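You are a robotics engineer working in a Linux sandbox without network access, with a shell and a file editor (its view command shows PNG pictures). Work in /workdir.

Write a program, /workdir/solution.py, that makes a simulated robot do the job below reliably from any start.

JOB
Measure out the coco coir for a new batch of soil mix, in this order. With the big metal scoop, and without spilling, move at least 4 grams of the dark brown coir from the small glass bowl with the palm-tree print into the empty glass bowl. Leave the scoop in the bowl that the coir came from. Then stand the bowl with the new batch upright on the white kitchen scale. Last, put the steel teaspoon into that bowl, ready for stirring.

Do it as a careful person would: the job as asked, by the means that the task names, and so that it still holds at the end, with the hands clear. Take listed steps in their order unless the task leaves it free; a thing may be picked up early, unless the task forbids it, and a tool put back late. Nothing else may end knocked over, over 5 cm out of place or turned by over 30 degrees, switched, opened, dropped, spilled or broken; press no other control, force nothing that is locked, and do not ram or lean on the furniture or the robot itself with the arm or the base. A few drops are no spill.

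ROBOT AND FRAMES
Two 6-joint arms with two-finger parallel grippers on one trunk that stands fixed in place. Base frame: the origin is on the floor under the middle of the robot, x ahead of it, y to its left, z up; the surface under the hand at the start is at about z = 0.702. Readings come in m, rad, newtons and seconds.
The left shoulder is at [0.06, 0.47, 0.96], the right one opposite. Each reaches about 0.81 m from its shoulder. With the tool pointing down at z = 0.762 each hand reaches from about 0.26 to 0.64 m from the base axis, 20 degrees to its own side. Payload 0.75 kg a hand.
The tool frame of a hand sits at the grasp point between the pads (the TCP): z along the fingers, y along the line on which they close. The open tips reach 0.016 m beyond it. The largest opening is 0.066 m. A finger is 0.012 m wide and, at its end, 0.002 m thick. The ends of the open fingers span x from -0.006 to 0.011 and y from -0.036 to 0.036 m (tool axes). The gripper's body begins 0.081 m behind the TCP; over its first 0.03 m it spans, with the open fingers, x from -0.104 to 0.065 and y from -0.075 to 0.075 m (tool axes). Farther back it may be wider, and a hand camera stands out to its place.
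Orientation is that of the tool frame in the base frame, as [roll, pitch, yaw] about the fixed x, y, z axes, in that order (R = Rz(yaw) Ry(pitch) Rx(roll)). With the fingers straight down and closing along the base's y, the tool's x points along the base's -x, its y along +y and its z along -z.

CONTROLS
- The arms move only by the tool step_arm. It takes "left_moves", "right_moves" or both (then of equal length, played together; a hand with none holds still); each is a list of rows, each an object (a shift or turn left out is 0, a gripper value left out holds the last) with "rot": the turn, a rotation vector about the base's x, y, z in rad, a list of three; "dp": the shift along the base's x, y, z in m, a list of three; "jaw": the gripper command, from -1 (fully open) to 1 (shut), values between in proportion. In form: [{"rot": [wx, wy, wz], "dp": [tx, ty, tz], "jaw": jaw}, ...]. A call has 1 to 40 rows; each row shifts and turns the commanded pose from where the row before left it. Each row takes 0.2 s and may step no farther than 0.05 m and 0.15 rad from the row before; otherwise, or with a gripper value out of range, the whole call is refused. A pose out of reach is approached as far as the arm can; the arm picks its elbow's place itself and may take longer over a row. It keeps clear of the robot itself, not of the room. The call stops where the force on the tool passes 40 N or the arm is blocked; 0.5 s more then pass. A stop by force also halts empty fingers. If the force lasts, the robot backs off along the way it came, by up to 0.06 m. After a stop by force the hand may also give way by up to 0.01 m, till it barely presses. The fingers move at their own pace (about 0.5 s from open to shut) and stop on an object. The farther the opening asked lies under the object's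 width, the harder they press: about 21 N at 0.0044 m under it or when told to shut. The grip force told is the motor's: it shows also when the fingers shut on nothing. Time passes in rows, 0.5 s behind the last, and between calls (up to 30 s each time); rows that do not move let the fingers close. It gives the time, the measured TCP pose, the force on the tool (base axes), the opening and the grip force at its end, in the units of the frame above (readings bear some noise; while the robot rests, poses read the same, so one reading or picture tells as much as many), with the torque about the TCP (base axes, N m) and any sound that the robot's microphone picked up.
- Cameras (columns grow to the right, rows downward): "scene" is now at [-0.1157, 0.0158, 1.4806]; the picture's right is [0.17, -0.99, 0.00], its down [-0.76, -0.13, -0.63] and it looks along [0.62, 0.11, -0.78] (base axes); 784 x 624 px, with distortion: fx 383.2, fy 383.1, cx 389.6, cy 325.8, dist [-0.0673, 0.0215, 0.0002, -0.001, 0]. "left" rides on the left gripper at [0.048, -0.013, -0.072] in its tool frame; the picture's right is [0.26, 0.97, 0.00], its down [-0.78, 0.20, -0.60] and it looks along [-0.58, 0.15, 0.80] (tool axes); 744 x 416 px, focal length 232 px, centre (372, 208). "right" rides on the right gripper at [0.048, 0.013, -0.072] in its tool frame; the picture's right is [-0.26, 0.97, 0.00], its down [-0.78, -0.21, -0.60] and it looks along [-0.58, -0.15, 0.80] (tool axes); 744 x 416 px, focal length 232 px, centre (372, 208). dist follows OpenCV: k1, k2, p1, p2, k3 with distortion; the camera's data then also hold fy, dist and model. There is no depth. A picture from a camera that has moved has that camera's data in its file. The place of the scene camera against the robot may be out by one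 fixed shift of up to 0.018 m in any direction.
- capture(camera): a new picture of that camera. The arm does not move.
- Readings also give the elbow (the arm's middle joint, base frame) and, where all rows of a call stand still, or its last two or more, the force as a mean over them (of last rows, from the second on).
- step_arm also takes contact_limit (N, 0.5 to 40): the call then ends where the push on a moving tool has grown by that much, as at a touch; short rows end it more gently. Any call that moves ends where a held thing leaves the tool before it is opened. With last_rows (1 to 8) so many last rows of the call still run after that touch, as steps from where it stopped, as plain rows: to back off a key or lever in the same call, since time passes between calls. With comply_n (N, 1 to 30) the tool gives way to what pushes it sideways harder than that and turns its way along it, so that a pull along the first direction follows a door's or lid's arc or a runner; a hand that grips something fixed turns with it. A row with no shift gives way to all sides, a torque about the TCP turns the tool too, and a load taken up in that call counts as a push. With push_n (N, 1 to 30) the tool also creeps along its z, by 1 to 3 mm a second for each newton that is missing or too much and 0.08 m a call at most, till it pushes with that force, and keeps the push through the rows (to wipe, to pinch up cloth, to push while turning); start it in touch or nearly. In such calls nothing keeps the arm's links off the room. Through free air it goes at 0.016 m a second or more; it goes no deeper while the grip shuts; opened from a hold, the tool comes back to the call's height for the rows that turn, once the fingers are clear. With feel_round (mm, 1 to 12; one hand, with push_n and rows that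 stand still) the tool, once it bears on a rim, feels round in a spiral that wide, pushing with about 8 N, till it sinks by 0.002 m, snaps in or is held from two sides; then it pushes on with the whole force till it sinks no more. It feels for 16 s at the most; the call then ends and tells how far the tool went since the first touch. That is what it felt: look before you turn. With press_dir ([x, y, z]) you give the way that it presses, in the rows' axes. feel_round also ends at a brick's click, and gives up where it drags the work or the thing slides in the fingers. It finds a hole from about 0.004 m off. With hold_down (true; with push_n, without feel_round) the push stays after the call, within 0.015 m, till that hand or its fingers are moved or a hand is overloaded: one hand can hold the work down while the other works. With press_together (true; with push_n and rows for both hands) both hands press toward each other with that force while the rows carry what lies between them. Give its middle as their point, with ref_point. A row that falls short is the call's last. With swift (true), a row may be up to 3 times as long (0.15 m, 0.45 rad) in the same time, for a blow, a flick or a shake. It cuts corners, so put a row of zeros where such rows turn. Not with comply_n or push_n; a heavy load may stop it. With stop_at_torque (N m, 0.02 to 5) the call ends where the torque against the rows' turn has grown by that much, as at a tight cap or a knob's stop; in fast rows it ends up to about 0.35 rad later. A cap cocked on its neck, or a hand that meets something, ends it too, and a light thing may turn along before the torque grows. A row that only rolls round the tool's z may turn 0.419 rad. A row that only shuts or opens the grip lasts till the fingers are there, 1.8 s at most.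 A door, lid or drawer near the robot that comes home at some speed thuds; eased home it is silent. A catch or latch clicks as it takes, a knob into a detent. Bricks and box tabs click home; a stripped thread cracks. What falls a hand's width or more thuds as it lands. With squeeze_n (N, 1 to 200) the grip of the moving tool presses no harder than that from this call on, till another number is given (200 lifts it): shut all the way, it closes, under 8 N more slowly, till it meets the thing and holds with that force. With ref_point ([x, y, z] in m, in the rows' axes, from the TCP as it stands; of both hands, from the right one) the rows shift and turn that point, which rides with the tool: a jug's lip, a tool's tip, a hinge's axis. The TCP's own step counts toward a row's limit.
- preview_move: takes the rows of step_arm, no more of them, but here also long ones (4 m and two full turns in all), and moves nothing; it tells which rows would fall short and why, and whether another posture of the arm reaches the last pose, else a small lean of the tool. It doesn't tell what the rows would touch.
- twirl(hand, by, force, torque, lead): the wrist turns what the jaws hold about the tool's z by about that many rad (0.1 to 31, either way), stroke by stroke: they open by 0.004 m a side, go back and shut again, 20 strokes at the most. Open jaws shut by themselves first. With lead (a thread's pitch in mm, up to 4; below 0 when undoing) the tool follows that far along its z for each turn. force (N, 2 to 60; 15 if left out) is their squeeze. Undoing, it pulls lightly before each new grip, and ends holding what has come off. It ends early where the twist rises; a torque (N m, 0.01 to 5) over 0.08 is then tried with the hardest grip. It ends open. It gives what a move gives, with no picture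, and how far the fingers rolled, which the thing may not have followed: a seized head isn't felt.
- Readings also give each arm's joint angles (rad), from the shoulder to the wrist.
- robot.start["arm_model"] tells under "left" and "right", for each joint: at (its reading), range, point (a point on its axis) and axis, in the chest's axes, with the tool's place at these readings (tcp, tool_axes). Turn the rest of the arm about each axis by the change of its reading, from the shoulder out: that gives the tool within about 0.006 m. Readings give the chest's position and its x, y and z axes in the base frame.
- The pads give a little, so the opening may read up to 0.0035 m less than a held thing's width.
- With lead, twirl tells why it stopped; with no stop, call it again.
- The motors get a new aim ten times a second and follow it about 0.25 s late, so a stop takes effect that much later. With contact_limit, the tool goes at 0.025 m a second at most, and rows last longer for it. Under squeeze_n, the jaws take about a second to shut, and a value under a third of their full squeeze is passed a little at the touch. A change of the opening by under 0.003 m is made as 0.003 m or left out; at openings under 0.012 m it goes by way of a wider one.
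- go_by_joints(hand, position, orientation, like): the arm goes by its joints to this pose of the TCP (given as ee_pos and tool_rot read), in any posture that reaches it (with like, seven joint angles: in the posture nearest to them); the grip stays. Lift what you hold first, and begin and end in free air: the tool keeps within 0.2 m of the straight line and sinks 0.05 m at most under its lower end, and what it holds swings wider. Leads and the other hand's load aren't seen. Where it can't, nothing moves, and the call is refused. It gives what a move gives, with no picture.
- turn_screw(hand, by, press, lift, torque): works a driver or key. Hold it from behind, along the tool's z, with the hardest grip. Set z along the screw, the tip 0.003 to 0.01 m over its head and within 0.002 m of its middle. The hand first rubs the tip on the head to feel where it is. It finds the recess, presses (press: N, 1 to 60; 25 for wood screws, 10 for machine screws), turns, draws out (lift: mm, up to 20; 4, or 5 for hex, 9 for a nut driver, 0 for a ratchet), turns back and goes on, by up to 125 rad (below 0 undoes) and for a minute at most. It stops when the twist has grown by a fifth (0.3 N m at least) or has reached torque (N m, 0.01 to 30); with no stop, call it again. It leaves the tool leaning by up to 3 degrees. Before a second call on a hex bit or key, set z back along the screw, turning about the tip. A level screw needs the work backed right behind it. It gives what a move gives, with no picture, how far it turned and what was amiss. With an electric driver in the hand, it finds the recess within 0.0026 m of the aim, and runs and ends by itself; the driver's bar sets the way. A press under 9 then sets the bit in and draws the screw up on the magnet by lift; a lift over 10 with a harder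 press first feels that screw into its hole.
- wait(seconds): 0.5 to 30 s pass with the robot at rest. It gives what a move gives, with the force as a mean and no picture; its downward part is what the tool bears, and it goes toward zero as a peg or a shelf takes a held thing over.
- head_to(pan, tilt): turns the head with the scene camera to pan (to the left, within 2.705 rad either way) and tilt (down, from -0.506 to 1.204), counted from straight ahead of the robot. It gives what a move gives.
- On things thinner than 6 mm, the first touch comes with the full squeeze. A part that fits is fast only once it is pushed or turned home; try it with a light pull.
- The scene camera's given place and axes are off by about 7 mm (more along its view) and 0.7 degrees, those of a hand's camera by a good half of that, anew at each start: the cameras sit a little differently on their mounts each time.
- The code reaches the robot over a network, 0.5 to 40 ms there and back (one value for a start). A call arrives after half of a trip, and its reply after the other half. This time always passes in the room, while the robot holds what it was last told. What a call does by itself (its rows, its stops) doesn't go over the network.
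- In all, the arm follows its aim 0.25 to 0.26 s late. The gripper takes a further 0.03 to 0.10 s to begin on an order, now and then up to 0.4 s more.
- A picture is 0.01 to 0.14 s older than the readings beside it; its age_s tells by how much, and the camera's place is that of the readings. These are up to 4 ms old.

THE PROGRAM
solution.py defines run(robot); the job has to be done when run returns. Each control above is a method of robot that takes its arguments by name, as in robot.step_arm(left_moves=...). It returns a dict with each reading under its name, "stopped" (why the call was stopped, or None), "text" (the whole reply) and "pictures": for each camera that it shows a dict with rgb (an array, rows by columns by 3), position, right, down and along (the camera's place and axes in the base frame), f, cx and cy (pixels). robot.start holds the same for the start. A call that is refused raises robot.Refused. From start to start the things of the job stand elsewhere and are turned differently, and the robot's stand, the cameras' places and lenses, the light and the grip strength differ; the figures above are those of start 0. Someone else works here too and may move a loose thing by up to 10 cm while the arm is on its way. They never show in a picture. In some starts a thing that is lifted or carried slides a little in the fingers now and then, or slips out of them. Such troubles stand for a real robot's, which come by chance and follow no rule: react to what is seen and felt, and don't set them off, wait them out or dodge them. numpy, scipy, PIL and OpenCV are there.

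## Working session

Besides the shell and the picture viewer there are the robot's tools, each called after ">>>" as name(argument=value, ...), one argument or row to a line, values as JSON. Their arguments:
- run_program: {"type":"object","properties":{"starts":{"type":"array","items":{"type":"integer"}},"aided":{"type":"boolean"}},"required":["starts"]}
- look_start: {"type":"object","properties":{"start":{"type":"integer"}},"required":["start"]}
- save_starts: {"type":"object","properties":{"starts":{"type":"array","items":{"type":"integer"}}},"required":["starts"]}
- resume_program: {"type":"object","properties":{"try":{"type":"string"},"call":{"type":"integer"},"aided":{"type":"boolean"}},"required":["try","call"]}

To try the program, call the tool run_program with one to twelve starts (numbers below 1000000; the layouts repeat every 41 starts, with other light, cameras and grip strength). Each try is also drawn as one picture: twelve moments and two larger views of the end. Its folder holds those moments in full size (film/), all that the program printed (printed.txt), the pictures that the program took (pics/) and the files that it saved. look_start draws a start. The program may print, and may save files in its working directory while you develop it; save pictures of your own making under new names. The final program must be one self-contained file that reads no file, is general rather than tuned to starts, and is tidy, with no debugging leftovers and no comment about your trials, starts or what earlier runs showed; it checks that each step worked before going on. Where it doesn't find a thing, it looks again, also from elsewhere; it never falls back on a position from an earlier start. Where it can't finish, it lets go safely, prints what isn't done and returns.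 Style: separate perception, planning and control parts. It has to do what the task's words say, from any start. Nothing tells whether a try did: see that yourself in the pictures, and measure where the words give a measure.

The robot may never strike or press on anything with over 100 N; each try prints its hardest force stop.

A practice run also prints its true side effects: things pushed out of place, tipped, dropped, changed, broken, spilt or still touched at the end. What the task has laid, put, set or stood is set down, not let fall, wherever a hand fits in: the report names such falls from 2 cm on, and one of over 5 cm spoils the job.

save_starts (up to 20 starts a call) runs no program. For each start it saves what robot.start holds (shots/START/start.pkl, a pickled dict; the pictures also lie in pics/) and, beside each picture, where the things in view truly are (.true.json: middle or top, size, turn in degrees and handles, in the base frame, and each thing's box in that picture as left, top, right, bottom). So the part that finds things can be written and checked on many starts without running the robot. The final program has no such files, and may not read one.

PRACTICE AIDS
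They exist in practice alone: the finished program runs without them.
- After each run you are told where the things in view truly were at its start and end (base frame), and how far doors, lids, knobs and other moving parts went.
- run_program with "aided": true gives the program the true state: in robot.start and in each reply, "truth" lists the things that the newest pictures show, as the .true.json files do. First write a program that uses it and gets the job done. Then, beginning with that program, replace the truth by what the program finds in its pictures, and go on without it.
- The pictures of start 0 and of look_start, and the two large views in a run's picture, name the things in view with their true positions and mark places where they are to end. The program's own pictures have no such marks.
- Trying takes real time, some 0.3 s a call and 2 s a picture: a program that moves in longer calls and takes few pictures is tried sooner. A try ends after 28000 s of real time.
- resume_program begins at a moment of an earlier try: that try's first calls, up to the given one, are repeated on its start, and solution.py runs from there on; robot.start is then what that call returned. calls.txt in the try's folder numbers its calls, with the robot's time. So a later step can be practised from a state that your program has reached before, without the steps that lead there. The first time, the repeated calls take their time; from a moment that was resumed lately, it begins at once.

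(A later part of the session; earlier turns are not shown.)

```bash
cd /workdir; cat src/50_planning.py
```

```text
# =============================================================================
# Planning
# =============================================================================

PLATE = np.array([[-0.5, -0.7, 0.765], [0.185, 0.7, 0.832]])
HEADINGS = np.radians(np.arange(-180, 180, 15))
TURNS = Pose(R=rot_z(HEADINGS))
HOVER = 0.05
MARGIN = 0.045
GAPE = 0.036


class World:
    """Where things stand, as last seen."""

    def __init__(self):
        self.poses = {}
        self.clutter = Clutter([])

    def distance(self, points, ignore=()):
        """How far the points lie from the robot's base plate and from the things."""
        nearest = box_distance(points, *PLATE)
        for shape, pose in self.poses.items():
            if shape not in ignore:
                nearest = np.minimum(nearest, shape.distance(pose.inv().apply(points)))
        return nearest


def hold_across(point, lean, roll, flip):
    """Tool poses on a handle that lies along x: straight down, but leaning toward x and rolled about it."""
    return Pose(point, rot_x(roll) @ rot_y(np.pi - lean) @ rot_z(np.where(flip, 0, np.pi)))


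def lowered(bowl, poses, points, gap):
    """The poses, in the bowl's frame, moved up or down till the points lie that gap over the glass."""
    return poses.shifted(bowl.lift(poses.apply(points), gap)[..., None] * UP)


def digging(course, near_gap):
    """Poses of the scoop in the coir bowl, for its pitches (degrees) and its tip's places from the middle."""
    pitch, place = np.transpose(course)
    R = rot_y(np.radians(pitch))
    poses = Pose(place[:, None] * [1, 0, 0] - turned(R, SCOOP.TIP), R)
    return lowered(COIR_BOWL, poses, SCOOP.hull, np.where(SCOOP.hull[:, 0] > 0.09, 0.002, near_gap))


def pouring(aside, twist):
    """Poses of the scoop over the batch bowl's floor from level to past upright, tipping aside and twisting."""
    overturn = np.radians(98) + 0.15 * np.abs(aside)
    last = Pose(R=rot_z(twist) @ rot_exp(overturn[:, None] * heading(aside + np.pi / 2)))
    R = Pose().toward(last[:, None], np.arange(1, 9) / 8).R
    poses = lowered(BATCH_BOWL, Pose(-turned(R, SCOOP.LOAD), R), SCOOP.hull, 0.012)
    poses = poses.shifted(np.maximum(0.04 - poses.apply(SCOOP.hull)[..., 2].min(-1), 0)[..., None] * UP)
    return Pose.courses(poised(BATCH_BOWL), *(poses[:, k] for k in range(8)))


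def carrying(start, end, height, pivot):
    """Seven poses that lift a thing, take it across and set it down; it turns about its pivot on the way."""
    first, last = ((pose @ Pose(pivot)) for pose in (start, end))
    top = np.maximum(first.p[..., 2], last.p[..., 2]) + height
    first, last = (pose.shifted((top - pose.p[..., 2])[..., None] * UP) for pose in (first, last))
    across = [first.toward(last, share) @ Pose(-pivot) for share in np.linspace(0, 1, 5)]
    return Pose.courses(start, *across, end)


def ferrying(start, end):
    """The scoop's way in a low arc from over one bowl to over another."""
    load = Pose(SCOOP.LOAD)
    return Pose.courses(*((start @ load).toward(end @ load, share).shifted(UP * 0.015 * np.sin(np.pi * share))
                          @ load.inv() for share in np.linspace(0, 1, 7)))


def poised(bowl):
    """The scoop's pose, tip up, with its load over the middle of a bowl."""
    return Pose(UP * (bowl.height + 0.06), rot_y(np.radians(-10))) @ Pose(-SCOOP.LOAD)


def dipping(pose):
    """The scoop's poses from poised over the coir bowl to one in it, with its load over the bowl all the while."""
    load = Pose(SCOOP.LOAD)
    turning = (poised(COIR_BOWL) @ load).toward((pose @ load).shifted(UP * 0.05), np.linspace(0, 1, 5))
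    return Pose.chain(turning @ load.inv(), pose.shifted(UP * 0.025))


def gape_for(askew):
    """How wide the fingers open for a thing that lies askew between them."""
    return GAPE if abs(bearing(askew.R[:, 0])) < 0.5 else 1.5 * GAPE


def closing_in(shape, tools, gape=GAPE):
    """Courses of the open hand toward holds: from hovering to as near as the table lets the fingertips come."""
    way = unit(-tools.R[..., 2] + (10 * UP if shape is SPOON else 0))
    lack = TABLE + 0.002 - tools.apply(HAND.tips(gape))[..., 2].min(-1)
    short = np.maximum(lack, 0) / np.maximum(way[..., 2], 0.3)
    return Pose.courses(*(tools.shifted(way * (short + more)[..., None]) for more in (HOVER, HOVER / 2, 0)))


def carried(shape, hold):
    """The balls of a held thing in the tool's frame."""
    return balls(hold.inv().apply(shape.balls[:, :3]), shape.balls[:, 3])


def scoop_holds():
    """Holds on the scoop, how awkward each is, and how far askew the fingers may close.

    On the handle's straight neck, close to the pan, it can't droop. A pinch of the pan's wall only serves to move it.
    """
    lean, roll, flip = combinations(np.radians([0, 10, 20, 30, 40]), np.radians([-15, 0, 15, 30]), [False, True])
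    neck = hold_across(np.zeros(3), lean, roll, flip)
    neck = neck.shifted(np.outer(neck.apply(HAND.tips(0.0))[..., 0].max(-1) + 0.008 - 0.01 * lean, [-1, 0, 0]))
    x, side, tilt, inward, turn = combinations([0.03, 0.06], [-1, 1], np.radians([-20, 0, 20]),
                                               np.radians([-5, 10, 25]), [False, True])
    wall = hold_across(np.c_[x, side * 0.036, 0.014 + 0 * x], tilt, -side * inward, turn)
    awkward = np.r_[0.5 * np.abs(roll - 0.1), 0.3 + np.abs(tilt) + 1.5 * np.abs(inward - 0.17)]
    return Pose.chain(neck, wall), awkward, np.zeros(1)


def spoon_holds():
    """The same for the teaspoon, with the tips of the shut fingers just over the table."""
    x, lean, roll, flip = combinations([-0.035, -0.008, 0.012], np.radians([-52, -44, -36, -27, -15, 0, 15, 27, 36, 44, 52]),
                                       np.radians([-10, -5, 0, 5, 10]), [False, True])
    holds = hold_across(np.c_[x, 0 * x, 0.005 + 0 * x], lean, roll, flip)
    holds = holds @ Pose([0, 0, -0.012])
    holds = holds.shifted(np.outer(0.001 - holds.apply(HAND.tips(0.006))[..., 2].min(-1), UP))
    return holds, 0.8 * lean**2 + 12 * roll**2 + 20 * np.abs(x + 0.008), np.radians(np.arange(-56, 57, 14))


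def cheapest(cost, failure):
    """The index of the least cost."""
    if not np.isfinite(cost).any():
        raise Trouble(failure)
    return np.unravel_index(np.argmin(cost), cost.shape)


STROKE = digging([(65, -0.028), (58, -0.016), (50, -0.001), (43, 0.014), (37, 0.028), (32, 0.038), (27, 0.046),
                  (21, 0.051), (14, 0.052), (6, 0.05), (-3, 0.045), (-12, 0.037)], 0.005)
STROKE = Pose.chain(dipping(STROKE[0]), STROKE, poised(COIR_BOWL))
BEDDING = digging([(55, -0.008), (45, 0.012), (37, 0.028), (31, 0.039)], 0.003)
BEDDING = Pose.chain(dipping(BEDDING[0]), BEDDING, digging([(29, 0.04)], 0.0))
POUR_ASIDE, POUR_TWIST = combinations(np.radians([-20, 0, 20]), np.radians(np.arange(-120, 121, 30)))
POURS = pouring(POUR_ASIDE, POUR_TWIST)
HOLDS = {SCOOP: scoop_holds(), SPOON: spoon_holds()}


class Planner:
    """Finds moves for one arm that it can reach and that keep clear of everything."""

    def __init__(self, arm, other, world):
        self.arm, self.other, self.world = arm, other, world

    def tightness(self, q, opening, load, ignore, margin=0.0):
        """For each posture: the least clearance of forearm, hand and load, and a cost for passing close."""
        elbow, wrist, tool = self.arm.kin.links(q)
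        parts = [(HAND.fingers(opening), 0.006), (HAND.BODY, 0.03)] + ([] if load is None else [(load, 0.02)])
        riding = np.concatenate([part for part, _ in parts])
        fore = wrist[..., None, :] + np.linspace(0.15, 1, 6)[:, None] * (elbow - wrist)[..., None, :]
        middles = np.concatenate([tool.apply(riding[:, :3]), fore], -2)
        radii = np.r_[riding[:, 3], [0.04] * 6]
        room = np.concatenate([[room] * len(part) for part, room in parts] + [[0.03] * 6])
        clear = self.world.distance(middles, ignore) - radii
        if self.other not in ignore:
            clear = np.minimum(clear, ball_distance(middles, self.other.bulk()) - radii - 0.02)
        clear = np.minimum(clear, middles[..., 2] - radii - TABLE + np.where(room < 0.03, 0.004, 0))
        room = np.maximum(room, margin)
        cost = 30 * np.maximum(room - clear, 0).max(-1)
        cost += 40 * np.maximum(room + radii - self.world.clutter.distance(middles), 0).max(-1)
        return clear.min(-1), cost

    def rate(self, tools, opening, load=None, ignore=(), margin=0.0):
        """A cost for each course of tool poses (the last axis); infinite where it can't be followed."""
        q = self.arm.inverse(tools)
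        room, steps = self.arm.room(q).min(-1), np.abs(np.diff(q, axis=-2))
        able = (room > 0.04) & (steps.max((-1, -2), initial=0) < 1.2)
        cost = np.where(able, 8 * np.maximum(0.45 - room, 0)**2 + 0.05 * steps[..., [3, 5]].sum((-1, -2)), np.inf)
        places = np.argwhere(able)
        for k in range(0, len(places), 200):
            index = tuple(places[k:k + 200].T)
            clear, tight = self.tightness(q[index], opening, load, ignore, margin)
            cost[index] += np.where(clear.min(-1) > 0.6 * margin, tight.max(-1), np.inf)
        return cost

    def route(self, goal, load=None, ignore=()):
        """Joint angles by which the arm gets to the goal's: straight, or rising and drawing in on the way."""
        start, opening = self.arm.target(), self.arm.opening()

        def ways_out(q):
            tool = self.arm.forward(q)
            inward = unit((self.arm.kin.shoulder - tool.p) * [1, 1, 0])
            shifts = [UP * 0.06, UP * 0.14, UP * 0.14 + inward * 0.06, UP * 0.22 + inward * 0.1, -0.08 * tool.R[:, 2]]
            steps = self.arm.inverse(tool.shifted(np.array(shifts)))
            return [[]] + [[step] for step in steps if self.arm.room(step) > 0 and np.abs(step - q).max() < 1.5]

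        least = min(0.01, self.tightness(np.array([start, goal]), opening, load, ignore)[0].min() - 0.002)
        middle = (start + goal) / 2
        routes = [[start, *out, *via, *home, goal] for out in ways_out(start) for home in ways_out(goal)
                  for via in ([], [np.r_[middle[0], PARKED[1:3], middle[3:]]])]
        costs = []
        for route in routes:
            legs = np.abs(np.diff(route, axis=0)) @ [1, 1, 1, 0.3, 0.5, 0.3]
            dense = np.concatenate([np.linspace(a, b, int(leg / 0.06) + 2) for a, b, leg in zip(route, route[1:], legs)])
            clear, tight = self.tightness(dense, opening, load, ignore, MARGIN)
            costs.append(0.5 * legs.sum() + tight.sum() if clear.min() > least else np.inf)
            if len(costs) == 1 and tight.max() == 0:
                break
        return routes[cheapest(np.array(costs), f"the {self.arm.side} arm finds no free way")[0]][1:]

    def view(self, point, distance, toward=None, unlike=()):
        """The cost and pose of the best view of a point: clear of the fingers, along a direction, and a new one."""
        around, dip, roll, farther = combinations(HEADINGS[::2], np.radians([40, 55, 70, 85]), HEADINGS[::2],
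                                                  [0.0, 0.06, 0.14])
        aim = rot_z(around) @ rot_y(np.pi / 2 + dip) @ rot_z(roll)
        sight = aim[..., 2]
        R = aim @ rot_exp([-0.07 * self.arm.kin.sign, 0.25, 0])
        tools = Pose(point - (distance + farther)[:, None] * sight - turned(R, [0.048, 0.013 * self.arm.kin.sign, -0.072]), R)
        cost = 2 * self.rate(tools[:, None], FULL_OPENING, margin=MARGIN) + 1 - sight @ unit(-UP if toward is None else toward)
        cost += 0.04 * np.abs(self.arm.inverse(tools) - self.arm.target()).sum(-1) + 4 * farther
        line = point - sight[:, None] * np.linspace(0.06, distance, 5)[:, None]
        cost += 20 * np.maximum(0.03 - ball_distance(line, self.other.bulk()).min(-1), 0)
        for eye in unlike:
            cost += 6 * np.maximum(sight @ unit(point - eye) - 0.8, 0)
        return cost.min(), tools[cost.argmin()]

    def reaching(self, shape, poses, holds, gape=GAPE):
        """The cost of closing in on the thing, or of drawing back from it, at these poses with these holds."""
        tools = poses @ holds
        courses = closing_in(shape, tools, gape)[..., ::2]
        short = np.linalg.norm(tools.p - courses[..., -1].p, axis=-1)
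        return self.rate(courses, gape, ignore=(shape, self.other)) + np.where(short < 0.007, 80 * short, np.inf)

    def picking(self, shape):
        """For each hold on a utensil: the turn that the closing fingers give it, and the cost of taking it so."""
        holds, awkward, skews = HOLDS[shape]
        pivots = holds.apply([0, 0, 0.012]) * [1, 0, 0]
        askew = Pose(pivots, rot_z(skews)[:, None]) @ Pose(-pivots)
        reach = np.array([self.reaching(shape, self.world.poses[shape] @ askew[k], holds, gape_for(askew[k, 0]))
                          + 2 * skew**2 for k, skew in enumerate(skews)])
        return askew[reach.argmin(0), np.arange(len(awkward))], reach.min(0) + awkward

    def free_places(self, shape):
        """Poses near a utensil's present one in which it can lie on the table."""
        here = self.world.poses[shape]
        x, y, yaw = combinations(np.arange(-0.2, 0.13, 0.04), np.arange(-0.2, 0.21, 0.04), HEADINGS)
        places = Pose(np.c_[here.p[0] + x, here.p[1] + y, np.full(len(x), TABLE)], rot_z(yaw)) @ shape.LYING
        points = places.apply(shape.balls[::2, :3])
        free = (self.world.distance(points, (shape,)).min(-1) > 0.025) & (points[..., 0].min(-1) > PLATE[1, 0] + 0.03)
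        return places[free & (self.world.clutter.distance(points).min(-1) > 0.02)]

    def shifting(self, shape, places, worth):
        """The best way to move a utensil to one of the places: its cost, the hold, its turn and the way."""
        askew, reach = self.picking(shape)
        first = np.argsort(reach)[:8]
        holds, askew, reach = HOLDS[shape][0][first], askew[first], reach[first]
        leaving = self.reaching(shape, places, holds[:, None])
        best = np.argsort(worth + 0.3 * leaving.min(0))[:60]
        heights = np.array([0.012, 0.04, 0.1])
        ways = carrying((self.world.poses[shape] @ askew)[:, None, None], places[best][:, None], heights, shape.GRIP)
        cost = np.stack([self.rate(ways[k] @ holds[k], 0.018, carried(shape, holds[k]), (shape, self.other))
                         for k in range(len(first))])
        cost = 0.3 * (cost + leaving[:, best, None]) + worth[best, None] + 3 * heights + reach[:, None, None]
        k, place, height = np.unravel_index(cost.argmin(), cost.shape)
        return cost.min(), holds[k], askew[k], ways[k, place, height]

    def ferry(self, starts, ends, hold):
        """The cost of taking the scoop from each pose to each other."""
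        return self.rate(ferrying(starts[:, None], ends) @ hold, 0.018, carried(SCOOP, hold), (SCOOP, self.other))

    def joining(self, ways, cost, hold):
        """The best of these ways of the scoop, from where it is now: the ferry to its start, and the way."""
        here = self.world.poses[SCOOP]
        best, = cheapest(cost + self.ferry(here[None], ways[:, 0], hold)[0], "the scoop can't be brought there")
        return ferrying(here, ways[best, 0]), ways[best]

    def pours(self, hold):
        """The best pours into the batch bowl, each beginning poised over it, and their costs."""
        headings = self.world.poses[BATCH_BOWL] @ TURNS
        cost = self.rate(headings[:, None, None] @ POURS[:, ::2] @ hold, 0.018, ignore=(SCOOP, self.other))
        cost += 0.4 * np.abs(POUR_ASIDE)
        best = np.argsort(cost.min(1))[:8]
        return headings[best, None] @ POURS[cost[best].argmin(1)], cost[best].min(1)

    def strokes(self, hold):
        """The best strokes through the coir, and their costs with the pour that follows."""
        strokes = (self.world.poses[COIR_BOWL] @ TURNS)[:, None] @ STROKE
        cost = self.rate(strokes[:, ::2] @ hold, 0.018, ignore=(SCOOP, self.other))
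        best = np.argsort(cost)[:6]
        strokes, cost = strokes[best], cost[best]
        if np.isfinite(cost).any():
            pours, pour_cost = self.pours(hold)
            cost += (self.ferry(strokes[:, -1], pours[:, 0], hold) + pour_cost).min(1)
        return strokes, cost

    def scoop_use(self, holds):
        """What the later work costs with each hold on the scoop."""
        return np.array([self.strokes(holds[k])[1].min() if x < 0 else np.inf for k, x in enumerate(holds.p[:, 0])])

    def beddings(self, hold):
        """Ways to lay the scoop into the coir bowl, and their costs; its handle should be out of the way."""
        ways = (self.world.poses[COIR_BOWL] @ TURNS)[:, None] @ BEDDING
        cost = self.rate(ways @ hold, 0.018, ignore=(SCOOP, self.other)) + self.reaching(SCOOP, ways[:, -1], hold)
        handle = ways[:, -1].apply([-0.09, 0, 0])
        for shape in (BATCH_BOWL, SPOON):
            cost += 6 * np.maximum(0.24 - np.linalg.norm((handle - self.world.poses[shape].p)[:, :2], axis=1), 0)
        return ways, cost

    def bowl_grip(self, bowl, goal):
        """A hold on the bowl's rim from which it can be stood at the goal."""
        around, lean, flip = combinations(HEADINGS, np.radians([-30, -15, 0, 15, 30]), [False, True])
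        level = bowl.height - 0.014
        wall = np.array([0, np.interp(level, bowl.levels, bowl.radii) - bowl.WALL / 2, level])
        holds = Pose(R=rot_z(around)) @ hold_across(wall, lean, np.radians(-12), flip)
        standing = self.world.poses[bowl]
        cost = self.reaching(bowl, standing, holds) + np.abs(lean)
        best = np.argsort(cost)[:40]
        cost = cost[best] + [self.bowl_ways(bowl, standing, holds[k], goal)[1].min() for k in best]
        return holds[best[cheapest(cost, f"the {bowl.name} can't be reached")]]

    def bowl_ways(self, bowl, start, hold, goal):
        """Ways to stand the held bowl upright at the goal, turned more or less, and their costs."""
        turns = np.radians(np.arange(-120, 121, 15))
        ends = Pose(goal, rot_z(bearing(start.R[:, 0]) + turns))
        rise = max(goal[2], TABLE + SCALE.PAN[2]) + 0.024 - max(goal[2], start.p[2])
        ways = carrying(start, ends, max(rise, 0.0), np.zeros(3))
        ignore = (bowl, SCALE, SPOON, self.other)
        cost = self.rate(ways @ hold, 0.004, ignore=ignore) + 0.3 * np.abs(turns)
        return ways, cost + self.reaching(bowl, ends, hold)

    def spoon_use(self, holds):
        """What laying the teaspoon into the batch bowl costs with each hold."""
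        return self.spoon_ways(holds[:, None, None])[1].min(-1)

    def spoon_ways(self, hold):
        """Ways to lay the held teaspoon on the batch bowl's floor with its handle on the rim, and their costs."""
        R = rot_y(np.radians(38))
        leaning = lowered(BATCH_BOWL, Pose([0.02, 0, 0] - turned(R, SPOON.TIP), R), SPOON.hull, 0.003)
        ways = (self.world.poses[BATCH_BOWL] @ TURNS)[:, None] @ leaning.shifted(np.outer([0.09, 0.03, 0], UP))
        ignore = (SPOON, self.other)
        return ways, self.rate(ways @ hold, 0.02, ignore=ignore)


def plan_pick(planners, shape, use_of):
    """How to pick up a utensil: the arm's side, a hold, the turn that the closing fingers give it, and a way.

    The way is None if the hold serves for the later work, whose cost use_of tells.
    Otherwise it lays the utensil where a better hold can be had.
    """
    holds, awkward, _ = HOLDS[shape]
    uses = np.array([use_of(planner, holds) + awkward for planner in planners])
    user = cheapest(uses, f"the {shape.name} can't be brought where it is needed")[0]
    options = []
    for planner, use in zip(planners, uses):
        askew, reach = planner.picking(shape)
        k = np.argmin(reach + use)
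        options.append((reach[k] + use[k], planner.arm.side, holds[k], askew[k], None))
    if min(option[0] for option in options) > uses.min() + 1.2:
        places, later = planners[user].free_places(shape), np.argsort(uses[user])[:8]
        distance, angle = planners[user].world.poses[shape].gap(places)
        worth = (planners[user].reaching(shape, places[:, None], holds[later]) + uses[user, later]).min(-1)
        for planner in planners:
            if np.isfinite(worth).any() and np.isfinite(planner.picking(shape)[1]).any():
                cost, *move = planner.shifting(shape, places, worth + 1.5 * distance + 0.1 * angle)
                options.append((cost + 0.5, planner.arm.side, *move))
    best, = cheapest(np.array([option[0] for option in options]), f"the {shape.name} can't be picked up where it lies")
    return options[best][1:]
```

```bash
cd /workdir; cat src/60_job.py
```

```text
# =============================================================================
# The job
# =============================================================================

SIGHT = {SCOOP: 0.24, SPOON: 0.22, COIR_BOWL: 0.25, BATCH_BOWL: 0.27, SCALE: 0.32}
GRIPPED = {SCOOP: (0.009, 0.026), BATCH_BOWL: (0.001, 0.012), SPOON: (0.001, 0.012)}
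GRAMS_ASKED = 4.0
ROUNDS = 12


class Worker:
    """One arm with its planner: it travels, looks, grips, carries and lets go."""

    def __init__(self, rig, side, other_side, world):
        self.rig, self.arm, self.world = rig, rig.arms[side], world
        self.plan = Planner(self.arm, rig.arms[other_side], world)
        self.mate = self.held = self.hold = self.origin = None

    def park(self):
        if self.held is None and np.abs(self.arm.target() - PARKED).max() > 0.25:
            self.arm.glide(self.plan.route(PARKED))

    def travel(self, tool):
        """Go to a pose by a free way."""
        self.mate.park()
        load = None if self.held is None else carried(self.held, self.hold)
        self.arm.glide(self.plan.route(self.arm.inverse(tool), load, (self.held,)))
        self.note_load()

    def slide(self, tools, step=0.012, turn=0.07):
        """Go straight from pose to pose."""
        self.mate.park()
        path = self.arm.inverse(in_steps(Pose.chain(self.arm.forward(self.arm.target()), tools), step, turn))
        if self.arm.room(path[1:]).min() < -0.1 or np.abs(np.diff(path, axis=0)).max() > 0.8:
            raise Trouble(f"the {self.arm.side} arm can't follow its way")
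        self.arm.follow(path[1:])
        self.note_load()

    def carry(self, poses, step=0.012, turn=0.07):
        self.slide(poses @ self.hold, step, turn)

    def grips(self):
        """Whether the fingers stand as far apart as the held thing is thick."""
        by_wall = self.held is SCOOP and self.hold.p[0] > 0
        least, most = (-1, 0.008) if by_wall else GRIPPED[self.held]
        return least <= self.arm.opening() <= most

    def note_load(self):
        if self.held is not None:
            self.world.poses[self.held] = self.arm.pose() @ self.hold.inv()
            if not self.grips():
                raise Trouble(f"the {self.held.name} isn't in the fingers")

    def look(self):
        return self.rig.look(self.arm.side)

    def release(self):
        shape, self.held = self.held, None
        self.arm.grip(0.8 * GAPE)
        self.slide(closing_in(shape, self.arm.forward(self.arm.target()))[0])

    def withdraw(self):
        """After a mishap: let go of what isn't gripped any more, and rise clear of the work."""
        self.arm.anchor()
        if self.held is not None and not self.grips():
            self.held = None
        if self.held is None and self.arm.opening() < 0.7 * GAPE:
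            self.arm.grip(GAPE)
        tool = self.arm.pose()
        lowest = tool.p if self.held is None else (tool @ self.hold.inv()).apply(self.held.MIDDLE)
        if lowest[2] < TABLE + 0.12 and self.held is not BATCH_BOWL:
            clear = tool if self.held else tool.shifted(-0.02 * tool.R[:, 2])
            self.slide(Pose.chain(clear, clear.shifted(UP * min(TABLE + 0.13 - lowest[2], 0.08))))

    def put_back(self):
        """Set the held thing down where it was taken from."""
        self.travel(self.origin.shifted(UP * 0.04) @ self.hold)
        self.carry(self.origin, 0.005)
        self.release()


class Job:
    """The steps in their order. Each looks first, tells whether its result is there, and else works toward it."""

    def __init__(self, robot):
        self.rig, self.world = Rig(robot), World()
        self.poses = self.world.poses
        self.right, self.left = self.workers = [Worker(self.rig, *sides, self.world) for sides in (SIDES, SIDES[::-1])]
        self.right.mate, self.left.mate = self.left, self.right
        self.loads = 0

    # ---- Looking

    def survey(self):
        """Look over the table from many sides, calibrate by that, and find the things."""
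        for arm in self.rig.arms.values():
            arm.glide([PARKED], 0.045, 0.14)
        self.rig.aim_head(0.0, 0.85)
        views = []
        for side, arm in self.rig.arms.items():
            own = []
            for joints in SURVEY_POSTURES:
                arm.glide([joints], 0.045, 0.14)
                own.append(self.rig.look(side))
            arm.glide([PARKED], 0.045, 0.14)
            free = ~finger_mask(own)
            for view in own:
                view.free = free
            views += own
        views.append(self.rig.look("scene"))
        calibrate(self.rig, views)
        for shape in (SCALE, BATCH_BOWL, COIR_BOWL, SCOOP, SPOON):
            self.poses[shape] = find(shape, views)
        self.world.clutter = Clutter(views)
        return True

    def observe(self, point, distance, toward=None, earlier=()):
        """A picture of the point by a free hand's camera, from another side than the earlier ones."""
        eyes = [view.pose.p for view in earlier]
        options = [(*worker.plan.view(point, distance, toward, eyes), worker) for worker in self.workers if not worker.held]
        best, = cheapest(np.array([option[0] for option in options]), "no camera can get a view")
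        _, tool, worker = options[best]
        worker.travel(tool)
        if worker.arm.opening() < FULL_OPENING - 0.005:
            worker.arm.grip(FULL_OPENING)
        return worker.look()

    def note(self, shape, views):
        """Note where the pictures show a resting thing. Tells whether they show it."""
        pose = locate(shape, self.poses[shape], views)
        if pose is not None:
            self.poses[shape] = pose
        return pose is not None

    def inspect(self, shape):
        """Look at a resting thing from close by, and from farther off as long as it isn't found."""
        views = []
        for farther in (0.0, 0.0, 0.08, 0.08, 0.15, 0.15):
            views.append(self.observe(self.poses[shape].apply(shape.MIDDLE), SIGHT[shape] + farther, earlier=views))
            if len(views) > 1 and self.note(shape, views[-3:] + [self.rig.look("scene")]):
                return views
        raise Trouble(f"the {shape.name} can't be found")

    def stayed(self, shape, views):
        """Whether a thing is about where it was last seen."""
        before = self.poses[shape]
        if not self.note(shape, views):
            self.inspect(shape)
        distance, angle = before.gap(self.poses[shape])
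        return distance < 0.012 and angle < 0.2

    def check_hold(self, worker):
        """Measure how the held thing sits in the fingers. Returns the pictures."""
        shape, views = worker.held, []
        if shape is not BATCH_BOWL:
            point, aside = self.poses[shape].apply(shape.MIDDLE + [0.04, 0, 0]), np.cross(UP, self.poses[shape].R[:, 0])
            toward = unit(aside * np.sign(aside @ (point - worker.mate.arm.kin.shoulder)) - UP)
            views.append(self.observe(point, SIGHT[shape], toward))
            worker.mate.park()
        views += [worker.look(), self.rig.look("scene")]
        pose = in_hand(shape, worker.arm.pose() @ worker.hold.inv(), views)
        worker.hold = pose.inv() @ worker.arm.pose()
        worker.note_load()
        return views

    def lies_in(self, shape, bowl):
        """Whether a utensil's working end lies down in a bowl."""
        tip = self.poses[bowl].inv().apply(self.poses[shape].apply(shape.TIP))
        return np.hypot(*tip[:2]) < bowl.radius and tip[2] < 0.7 * bowl.height

    def grams_in_batch(self):
        view = self.observe(self.poses[BATCH_BOWL].p, SIGHT[BATCH_BOWL])
        self.stayed(BATCH_BOWL, [view, self.rig.look("scene")])
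        return coir_grams(self.poses[BATCH_BOWL], view)

    # ---- Handling

    def grasp(self, worker, shape, hold, askew=Pose()):
        """Close in on a thing and grip it, unless it has been moved meanwhile."""
        gape = gape_for(askew)
        worker.arm.grip(gape)
        worker.travel(closing_in(shape, self.poses[shape] @ askew @ hold, gape)[0])
        worker.arm.settle()
        hovering = worker.arm.target()
        if not self.stayed(shape, [worker.look(), self.rig.look("scene")]) or (hovering != worker.arm.target()).any():
            raise Trouble(f"the {shape.name} isn't where it was")
        course = closing_in(shape, self.poses[shape] @ askew @ hold, gape)
        worker.slide(course[1])
        worker.arm.settle()
        worker.slide(course[2], 0.008)
        worker.arm.grip(0.0)
        worker.origin = self.poses[shape] @ askew
        worker.held, worker.hold = shape, worker.origin.inv() @ worker.arm.pose()
        worker.note_load()

    def take(self, workers, shape, use_of):
        """Pick up a utensil with a hold that serves for its use, or else lay it where such a hold can be had."""
        side, hold, askew, way = plan_pick([worker.plan for worker in workers], shape, use_of)
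        worker = self.workers[SIDES.index(side)]
        self.grasp(worker, shape, hold, askew)
        if way is None:
            worker.carry(worker.origin.shifted(UP * 0.03))
        else:
            worker.carry(way[1:-1])
            worker.arm.settle()
            worker.carry(way[-1], 0.008)
            worker.release()

    def line_up(self, worker, target, approach):
        """Approach a target till it and the hold are seen to be as planned. Returns the rest of the way."""
        for _ in range(4):
            way = approach()
            worker.arm.settle()
            hold, way = worker.hold, self.poses[target].inv() @ way
            if self.stayed(target, self.check_hold(worker)) and hold.gap(worker.hold)[1] < 0.2:
                way = self.poses[target] @ way
                worker.carry(way[0], 0.008, 0.04)
                worker.arm.settle()
                return way[1:]
        raise Trouble(f"the {worker.held.name} can't be lined up with the {target.name}")

    def poise(self, ways_of):
        """Bring the scoop over a bowl, to the start of the best of its ways there; level, once it is in use."""
        worker = self.right
        ways, cost = ways_of(worker.hold)
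        if self.poses[SCOOP].apply(SCOOP.LOAD)[2] > TABLE + 0.1:
            ferry, way = worker.plan.joining(ways, cost, worker.hold)
            worker.carry(ferry[1:], 0.008, 0.04)
        else:
            way = ways[cheapest(cost, "the scoop can't be brought over the bowl")]
            worker.travel(way[0] @ worker.hold)
        return way

    def move_load(self):
        """One stroke through the coir, one pour, and back over the coir bowl."""
        worker = self.right
        stroke = self.line_up(worker, COIR_BOWL, partial(self.poise, worker.plan.strokes))
        worker.carry(stroke[:5], 0.01, 0.07)
        worker.carry(stroke[5:], 0.005, 0.04)
        self.stayed(BATCH_BOWL, [worker.look(), self.rig.look("scene")])
        pour = self.line_up(worker, BATCH_BOWL, partial(self.poise, worker.plan.pours))
        poised = self.poses[SCOOP]
        self.loads += 1
        worker.carry(pour, 0.006, 0.05)
        self.rig.robot.wait(seconds=1.0)
        worker.carry(Pose.chain(pour[::-1], poised), 0.012, 0.1)
        self.poise(worker.plan.strokes)

    def bring_bowl(self):
        """Carry the batch bowl, upright, to just over the scale's pan."""
        worker, held = self.left, self.poses[BATCH_BOWL]
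        upright = Pose(held.p, rot_z(bearing(held.R[:, 0])))
        ways, cost = worker.plan.bowl_ways(BATCH_BOWL, upright, worker.hold, self.poses[SCALE].apply(SCALE.PAN))
        way = ways[cheapest(cost, "the batch bowl can't be brought to the scale")]
        worker.carry(way[1:-1])
        return way[-2:]

    def bring_spoon(self, worker):
        ways, cost = worker.plan.spoon_ways(worker.hold)
        way = ways[cheapest(cost, "the teaspoon can't be brought into the batch bowl")]
        worker.travel(way[0] @ worker.hold)
        return way

    # ---- The steps

    def fill(self):
        if self.loads and self.grams_in_batch() > GRAMS_ASKED * (2.0 if self.loads < 4 else 1.4):
            return True
        if not self.right.held:
            self.inspect(SCOOP)
            self.take([self.right], SCOOP, Planner.scoop_use)
        if self.right.held:
            self.move_load()
        return False

    def leave_scoop(self):
        worker = self.right
        if not worker.held:
            self.note(COIR_BOWL, self.inspect(SCOOP))
            if self.lies_in(SCOOP, COIR_BOWL):
                return True
            self.take([worker], SCOOP, Planner.scoop_use)
        if worker.held:
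            worker.carry(self.line_up(worker, COIR_BOWL, partial(self.poise, worker.plan.beddings)), 0.007, 0.06)
            worker.release()
        return False

    def weigh(self):
        worker = self.left
        if not worker.held:
            self.stayed(SCALE, self.inspect(BATCH_BOWL))
            pan = self.poses[SCALE].apply(SCALE.PAN)
            if np.linalg.norm(self.poses[BATCH_BOWL].p - pan) < 0.025:
                return True
            self.grasp(worker, BATCH_BOWL, worker.plan.bowl_grip(BATCH_BOWL, pan))
            worker.carry(worker.origin.shifted(UP * 0.04), 0.008)
            worker.arm.settle()
        self.note(SCALE, self.check_hold(worker))
        standing = self.line_up(worker, SCALE, self.bring_bowl)[-1]
        worker.carry(standing, 0.004)
        worker.arm.trim = np.zeros(6)
        worker.carry(standing.shifted(UP * -0.002))
        worker.release()
        return False

    def add_spoon(self):
        if not any(worker.held for worker in self.workers):
            self.note(BATCH_BOWL, self.inspect(SPOON))
            if self.lies_in(SPOON, BATCH_BOWL):
                return True
            self.take(self.workers, SPOON, Planner.spoon_use)
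        for worker in self.workers:
            if worker.held:
                worker.carry(self.line_up(worker, BATCH_BOWL, partial(self.bring_spoon, worker)), 0.008)
                worker.release()
        return False

    def attempt(self, action):
        """The action's result, or the trouble that it ran into."""
        try:
            return action()
        except (Trouble, self.rig.robot.Refused) as trouble:
            return trouble

    def achieve(self, step):
        """Work at a step till its result is seen. Returns what kept it from being done, if anything."""
        problem = "its result isn't seen"
        for _ in range(ROUNDS):
            outcome = self.attempt(step)
            if outcome is True:
                return None
            if outcome:
                problem = outcome
                for worker in self.workers:
                    self.attempt(worker.withdraw)
        return problem

    def work(self):
        steps = [("finding the things", self.survey), ("moving the coir into the empty bowl", self.fill),
                 ("leaving the scoop in the coir bowl", self.leave_scoop),
                 ("standing the batch on the scale", self.weigh), ("putting the teaspoon in", self.add_spoon)]
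        for k, (_, step) in enumerate(steps):
            problem = self.achieve(step)
            if problem:
                print(f"Stopped, since {problem}. Not done: {'; '.join(name for name, _ in steps[k:])}.")
                break
        for worker in self.workers:
            if worker.held:
                self.attempt(worker.put_back)
            self.attempt(worker.park)


def run(robot):
    Job(robot).work()
```

```bash
cd /workdir; for f in build.sh trace.py truth.py dummy.py stub.py pl.py p3.py rp.py vv.py z1.py; do echo "=== $f"; cat dev/$f; done
```

```text
=== build.sh
#!/bin/bash
# [REPLAY="run,n"] build.sh [experiment files]  -> solution.py ; also dev/sol.py for offline use
cd /workdir
R=None; [ -n "$REPLAY" ] && R="('${REPLAY%,*}',${REPLAY#*,})"
{ cat src/*.py dev/harness.py; echo "REPLAY=$R"; [ -n "$1" ] && cat "$@"; } > dev/sol.py
if [ -n "$1" ]; then cp dev/sol.py solution.py; else cat src/*.py > solution.py; fi
python3 -m py_compile solution.py
=== trace.py
# logging around the job
NAMES={SCOOP:'flour scoop',SPOON:'teaspoon',SCALE:'kitchen scale',COIR_BOWL:'small palm-print bowl',BATCH_BOWL:'medium palm-print bowl'}
def _traced(cls,name,after=None):
    f=getattr(cls,name)
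    def g(self,*a,**k):
        rob=self.rig.robot; sh=[x.name for x in a if hasattr(x,'name')]
        P(f"[{rob.n} v{len(VIEWS)} t{self.rig.reading['clock']:.0f}]",name,*sh)
        r=f(self,*a,**k)
        if after: after(self,r,*a)
        return r
    setattr(cls,name,g)
def _held(job,r,w,*a):
    if w.held and NAMES[w.held] in job.rig.robot.truth:
        t=job.rig.robot.truth[NAMES[w.held]]; T=w.arm.pose()
        P('   held',w.held.name,'open',round(w.arm.opening(),4),'F',np.round(w.arm.read('contact_force'),0),'centre in tool',T.inv().apply(t['centre'])*1000,'tilt',t['tilt'],'z',t['foot_top_z'][0],'believed tilt',round(np.degrees(np.arccos(job.poses[w.held].R[2,2]))))
    elif w.held: P('   held',w.held.name,'open',round(w.arm.opening(),4))
for _n in ('survey','inspect','take','move_load','fill','leave_scoop','weigh','add_spoon'): _traced(Job,_n)
_traced(Job,'grams_in_batch',lambda job,r:P('   grams',r))
_attempt=Job.attempt
def _att(s,a):
    r=_attempt(s,a)
    if isinstance(r,Exception): P('   TROUBLE',s.rig.robot.n,r); print('T:',s.rig.robot.n,str(r)[:70])
    return r
Job.attempt=_att
_traced(Job,'grasp',lambda job,r,w,sh,hold,*a:P('   ->',r,w.arm.side,'open',w.arm.opening(),'hold z',hold.R[:,2],'err',sh and w.hold and (w.hold.p-hold.p)*1000)); _traced(Job,'check_hold',_held); _traced(Worker,'release')
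_take0=Spy._take
def _take(s,r):
    for t in r.get('truth') or []:
        o=s.truth.get(t['name'])
        if o and 'centre' in t and 'button' not in t['name'] and (np.abs(np.array(o['centre'])-t['centre']).max()>0.003 or o.get('tilt')!=t.get('tilt')) and not any(w.held and NAMES[w.held]==t['name'] for w in (JOB[0].workers if JOB else [])):
            P('   MOVED',s.n+1,t['name'],o['centre'],o['yaw'],'->',t['centre'],t['yaw'],'tilt',t['tilt'])
    _take0(s,r)
Spy._take=_take
JOB=[]; _init=Job.__init__
def _job_init(s,robot): _init(s,robot); JOB[:]=[s]
Job.__init__=_job_init
_run=run
def run(robot):
    robot=Spy(robot,REPLAY)
    try: _run(robot)
    except Exception: P(_tb.format_exc()); print(_tb.format_exc()[-400:])
    finally: dump(robot)
=== truth.py
# truth in place of perception
NAMES={SCOOP:'flour scoop',SPOON:'teaspoon',SCALE:'kitchen scale',COIR_BOWL:'small palm-print bowl',BATCH_BOWL:'medium palm-print bowl'}
def true_pose(shape,T,guess=None):
    t=T[NAMES[shape]]; c=np.array(t['centre']); yaw=np.radians(t['yaw'])
    if shape is SCOOP:
        if t['tilt']<4: return Pose(np.r_[c[:2],c[2]+0.001],rot_z(yaw+np.pi))@Pose([-0.02,0,0],rot_x(np.radians(-10.2)))
        d=unit(c-t['handles'][0]); R=rot_z(bearing(d))@rot_y(-np.arcsin(d[2])+0.06)
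        return Pose(c,R)@Pose([-0.02,0,0.001])
    if shape is SPOON and t['tilt']>10 and t.get('handles'):
        d=unit(c-t['handles'][0]); return Pose(c,rot_z(bearing(d))@rot_y(-np.arcsin(d[2])))@Pose([0,0,-0.007])
    if shape is SPOON: return Pose(c-UP*0.007,rot_z(yaw))
    if shape is SCALE: return Pose(np.r_[c[:2],TABLE],rot_z(yaw+np.pi/2))
    return Pose(np.r_[c[:2],t['foot_top_z'][0]],np.eye(3) if guess is None else rot_z(bearing(guess.R[:,0])))
=== dummy.py
class Clutter:
    def __init__(s,*a): pass
    def distance(s,p): return np.ones(p.shape[:-1])
=== stub.py
# truth in place of perception
NAMES={SCOOP:'flour scoop',SPOON:'teaspoon',SCALE:'kitchen scale',COIR_BOWL:'small palm-print bowl',BATCH_BOWL:'medium palm-print bowl'}
def true_pose(shape,T,guess=None):
    t=T[NAMES[shape]]; c=np.array(t['centre']); yaw=np.radians(t['yaw'])
    if shape is SCOOP:
        if t['tilt']<4: return Pose(np.r_[c[:2],c[2]+0.001],rot_z(yaw+np.pi))@Pose([-0.02,0,0],rot_x(np.radians(-10.2)))
        d=unit(c-t['handles'][0]); R=rot_z(bearing(d))@rot_y(-np.arcsin(d[2])+0.06)
        return Pose(c,R)@Pose([-0.02,0,0.001])
    if shape is SPOON and t['tilt']>10 and t.get('handles'):
        d=unit(c-t['handles'][0]); return Pose(c,rot_z(bearing(d))@rot_y(-np.arcsin(d[2])))@Pose([0,0,-0.007])
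    if shape is SPOON: return Pose(c-UP*0.007,rot_z(yaw))
    if shape is SCALE: return Pose(np.r_[c[:2],TABLE],rot_z(yaw+np.pi/2))
    return Pose(np.r_[c[:2],t['foot_top_z'][0]],np.eye(3) if guess is None else rot_z(bearing(guess.R[:,0])))
def find(shape,views,*a): return true_pose(shape,views[-1].truth)
def locate(shape,guess,views,*a): return true_pose(shape,views[-1].truth,guess)
def in_hand(shape,guess,views): return guess
class Clutter:
    def __init__(s,views):
        s.c=[]
        if views:
            T=views[-1].truth; c=np.array(T[NAMES[COIR_BOWL]]['centre'][:2]); m=np.array(T[NAMES[BATCH_BOWL]]['centre'][:2]); k=np.array(T[NAMES[SCALE]]['centre'][:2])
            s.c=[(c+[0.035,-0.2],0.048,0.085),(c+[0.23,-0.15],0.14,0.226),(m+[0.24,0.245],0.072,0.073),(m+[0.43,-0.055],0.114,0.113),(k+[0.195,0.185],0.06,0.1)]
    def distance(s,p):
        d=np.ones(p.shape[:-1])
        for c,r,h in s.c: d=np.minimum(d,np.hypot(np.maximum(np.linalg.norm(p[...,:2]-c,axis=-1)-r,0),np.maximum(p[...,2]-TABLE-h,0)))
        return d
def coir_grams(pose,view): return 5*JOB[0].loads
=== pl.py
# perception lab: logged views with geometric masks
import sys,glob,time; sys.path.insert(0,'/workdir/dev')
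from sol import *; import sol; from mont import montage; from z1 import crop
def views(run):
    V,D=load(run); kin={s:Kinematics(s,D['start']) for s in SIDES}
    for v in V:
        if not hasattr(v,'slack'):
            v.slack=np.full(3,0.002); v.free=np.ones(v.rgb.shape[:2],np.float32); cover=[];hulls=[]
            for s,(T,o) in v.tools.items():
                e,w,_=kin[s].links(kin[s].inverse(T)); cover+=[balls(np.linspace(kin[s].shoulder,e,8),0.045),balls(np.linspace(e,w,10),0.038)]
                if s==v.name: hulls=[(v.pose@v.mount.inv()).apply(c) for c in HAND.wedges(o+(0.012 if o<0.02 else 0))]
                else: b=np.r_[HAND.fingers(o),HAND.BODY]; cover.append(balls(T.apply(b[:,:3]),b[:,3]))
            v.blind(hulls,np.concatenate(cover),PLATE)
        v.free=v.free.astype(np.float32)
    return V,D
def overlay(v,sh,T,size=300,pad=1.3):
    X=outline_from(sh,T,v.pose.p)[0]; s=free_at(v,X)
    return crop(v,X[s] if s.sum()>10 else X,size,[(X[s],(255,0,0)),(X[~s],(0,0,255))],pad=pad)
=== p3.py
# replay of the look groups of aided runs: locate / in_hand against truth
from pl import *
LOG=[]
def best_fit2(shape,starts,views):
    R=[]
    for st,sp in starts:
        p,e=refine(shape,st,views,sp); R.append((p,e,likeness(shape,p,views)))
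    LOG.append(R)
    chance,least=CHANCE[shape]; p,e,l=max(R,key=lambda r:(r[1]*r[2]-chance).sum())
    return p if (e*l-chance).sum()>4 and e.mean()>least else None
sol.best_fit=best_fit2
for run in sys.argv[1:]:
    V,D=views(run); print(run); lines=open(f'/workdir/runs/{run}/out.txt').read().split('\n')
    off=np.mean([refine(sh,true_pose(sh,V[16].truth),V[:17],SPREAD[sh],reach=0.015)[0].p-true_pose(sh,V[16].truth).p for sh in (SCALE,BATCH_BOWL,COIR_BOWL)],0)*[1,1,0]
    def test(tag,sh,vs):
        T=true_pose(sh,vs[-1].truth).shifted(off); t0=time.time(); p=locate(sh,T,vs); R=LOG[-1]; ch=CHANCE[sh][0]
        good=[r for r in R if np.linalg.norm(r[0].apply(sh.MIDDLE)-T.apply(sh.MIDDLE))<0.015]; bad=[r for r in R if not any(r is g for g in good)]
        f=lambda rs:(lambda r:f"{r[1].mean() if len(r[1]) else 0:.2f}x{r[2]:.1f}/{len(r[1]):3d}={(r[1]*r[2]-ch).sum():3.0f}")(max(rs,key=lambda r:(r[1]*r[2]-ch).sum())) if rs else '   none       '
        d='NONE' if p is None else str(np.round((p.apply(sh.MIDDLE)-T.apply(sh.MIDDLE))*1000).astype(int))
        print(f"  v{V.index(vs[0])} {tag:5s} {sh.name[:6]:6s} good {f(good)} bad {f(bad)} {d} {time.time()-t0:.1f}s")
    S={s.name:s for s in NAMES}; done=set()
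    for l in lines:
        if not l.startswith('['): continue
        k=int(l.split()[1][1:]); what=l.split('] ')[1]
        if what.startswith('inspect') and k+3<=len(V):
            sh=S[what[8:]]
            if sum(1 for d in done if d[0] is sh)<4: done.add((sh,k)); test('insp',sh,V[k:k+3])
            if sh is BATCH_BOWL: test('+',SCALE,V[k:k+3])
        if what.startswith('grasp'): V[k].slack=np.array([.0003,.0003,.002]); test('hover',S[what[6:]],V[k:k+2])
        if what.startswith('check_hold'):
            vs=V[k:k+3] if V[k+1].name!='scene' else V[k:k+2]; T=vs[-1].truth; tool=vs[-1].tools['right'][0]
            if vs[-2].name=='right': 
                sh=min((COIR_BOWL,BATCH_BOWL),key=lambda b:np.linalg.norm(true_pose(b,T).p[:2]-true_pose(SCOOP,T).apply(SCOOP.LOAD)[:2])); test('hold',sh,vs)
            else: test('hold',SCALE if len(vs)==2 else BATCH_BOWL,vs)
=== rp.py
import sys; sys.path.insert(0,'/workdir/dev')
from sol import *; import sol
def replay(run,n,quiet=True):
    if quiet: sol.P=lambda *a:None
    spy=Spy(None,(run,n)); job=Job(spy)
    try: job.work()
    except EndOfLog as e: print(e)
    return job
=== vv.py
# vv.py run from to [cols scale] [gamma] [name]: montage of logged views
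import sys; sys.path.insert(0,'/workdir/dev')
from sol import *; from mont import montage
V,D=load(sys.argv[1]); sel=eval('np.r_['+sys.argv[2]+']'); cols=int(sys.argv[3]); sc=float(sys.argv[4])
crop=eval('np.s_['+sys.argv[5]+']') if len(sys.argv)>5 else np.s_[:]
sel=[k for k in sel if k<len(V)]
montage([V[k].rgb[crop][...,::-1] for k in sel],cols,'/workdir/view/m1.png',sc,[f'{k} {V[k].name} n{V[k].n}' for k in sel]); print(len(V))
=== z1.py
import sys; sys.path.insert(0,'/workdir/dev')
from sol import *; from mont import montage
def crop(v,X,size=300,draw=None,im=None,pad=1.15):
    u=v.project(X); c=(u.min(0)+u.max(0))/2; s=size/(pad*np.ptp(u,axis=0).max()); M=np.array([[s,0,size/2-s*c[0]],[0,s,size/2-s*c[1]]])
    o=cv2.warpAffine(np.ascontiguousarray(v.rgb[...,::-1]) if im is None else im,M,(size,size),flags=cv2.INTER_CUBIC)
    for pts,col in draw or []:
        for p in v.project(pts)*s+M[:,2]: cv2.circle(o,(int(round(p[0]*4)),int(round(p[1]*4))),4,col,-1,cv2.LINE_AA,2)
    return o
if __name__=='__main__':
    ims=[];lab=[]
    for run,sh,ks in (('017_start29',COIR_BOWL,(4,6,13,16)),('017_start29',BATCH_BOWL,(6,11,14,16)),('017_start34',BATCH_BOWL,(35,37)),('017_start29',SPOON,(4,6,12,14,16))):
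        V,D=load(run)
        for k in ks:
            v=V[k]; T=true_pose(sh,v.truth); X=T.apply(ring(sh.radius,sh.height,24) if sh is not SPOON else sh.hull[::5])
            ims.append(crop(v,X,330,[(X,(255,0,0))],pad=1.25)); lab.append(f'{k}')
    montage(ims,5,'view/m1.png',1,lab)
```

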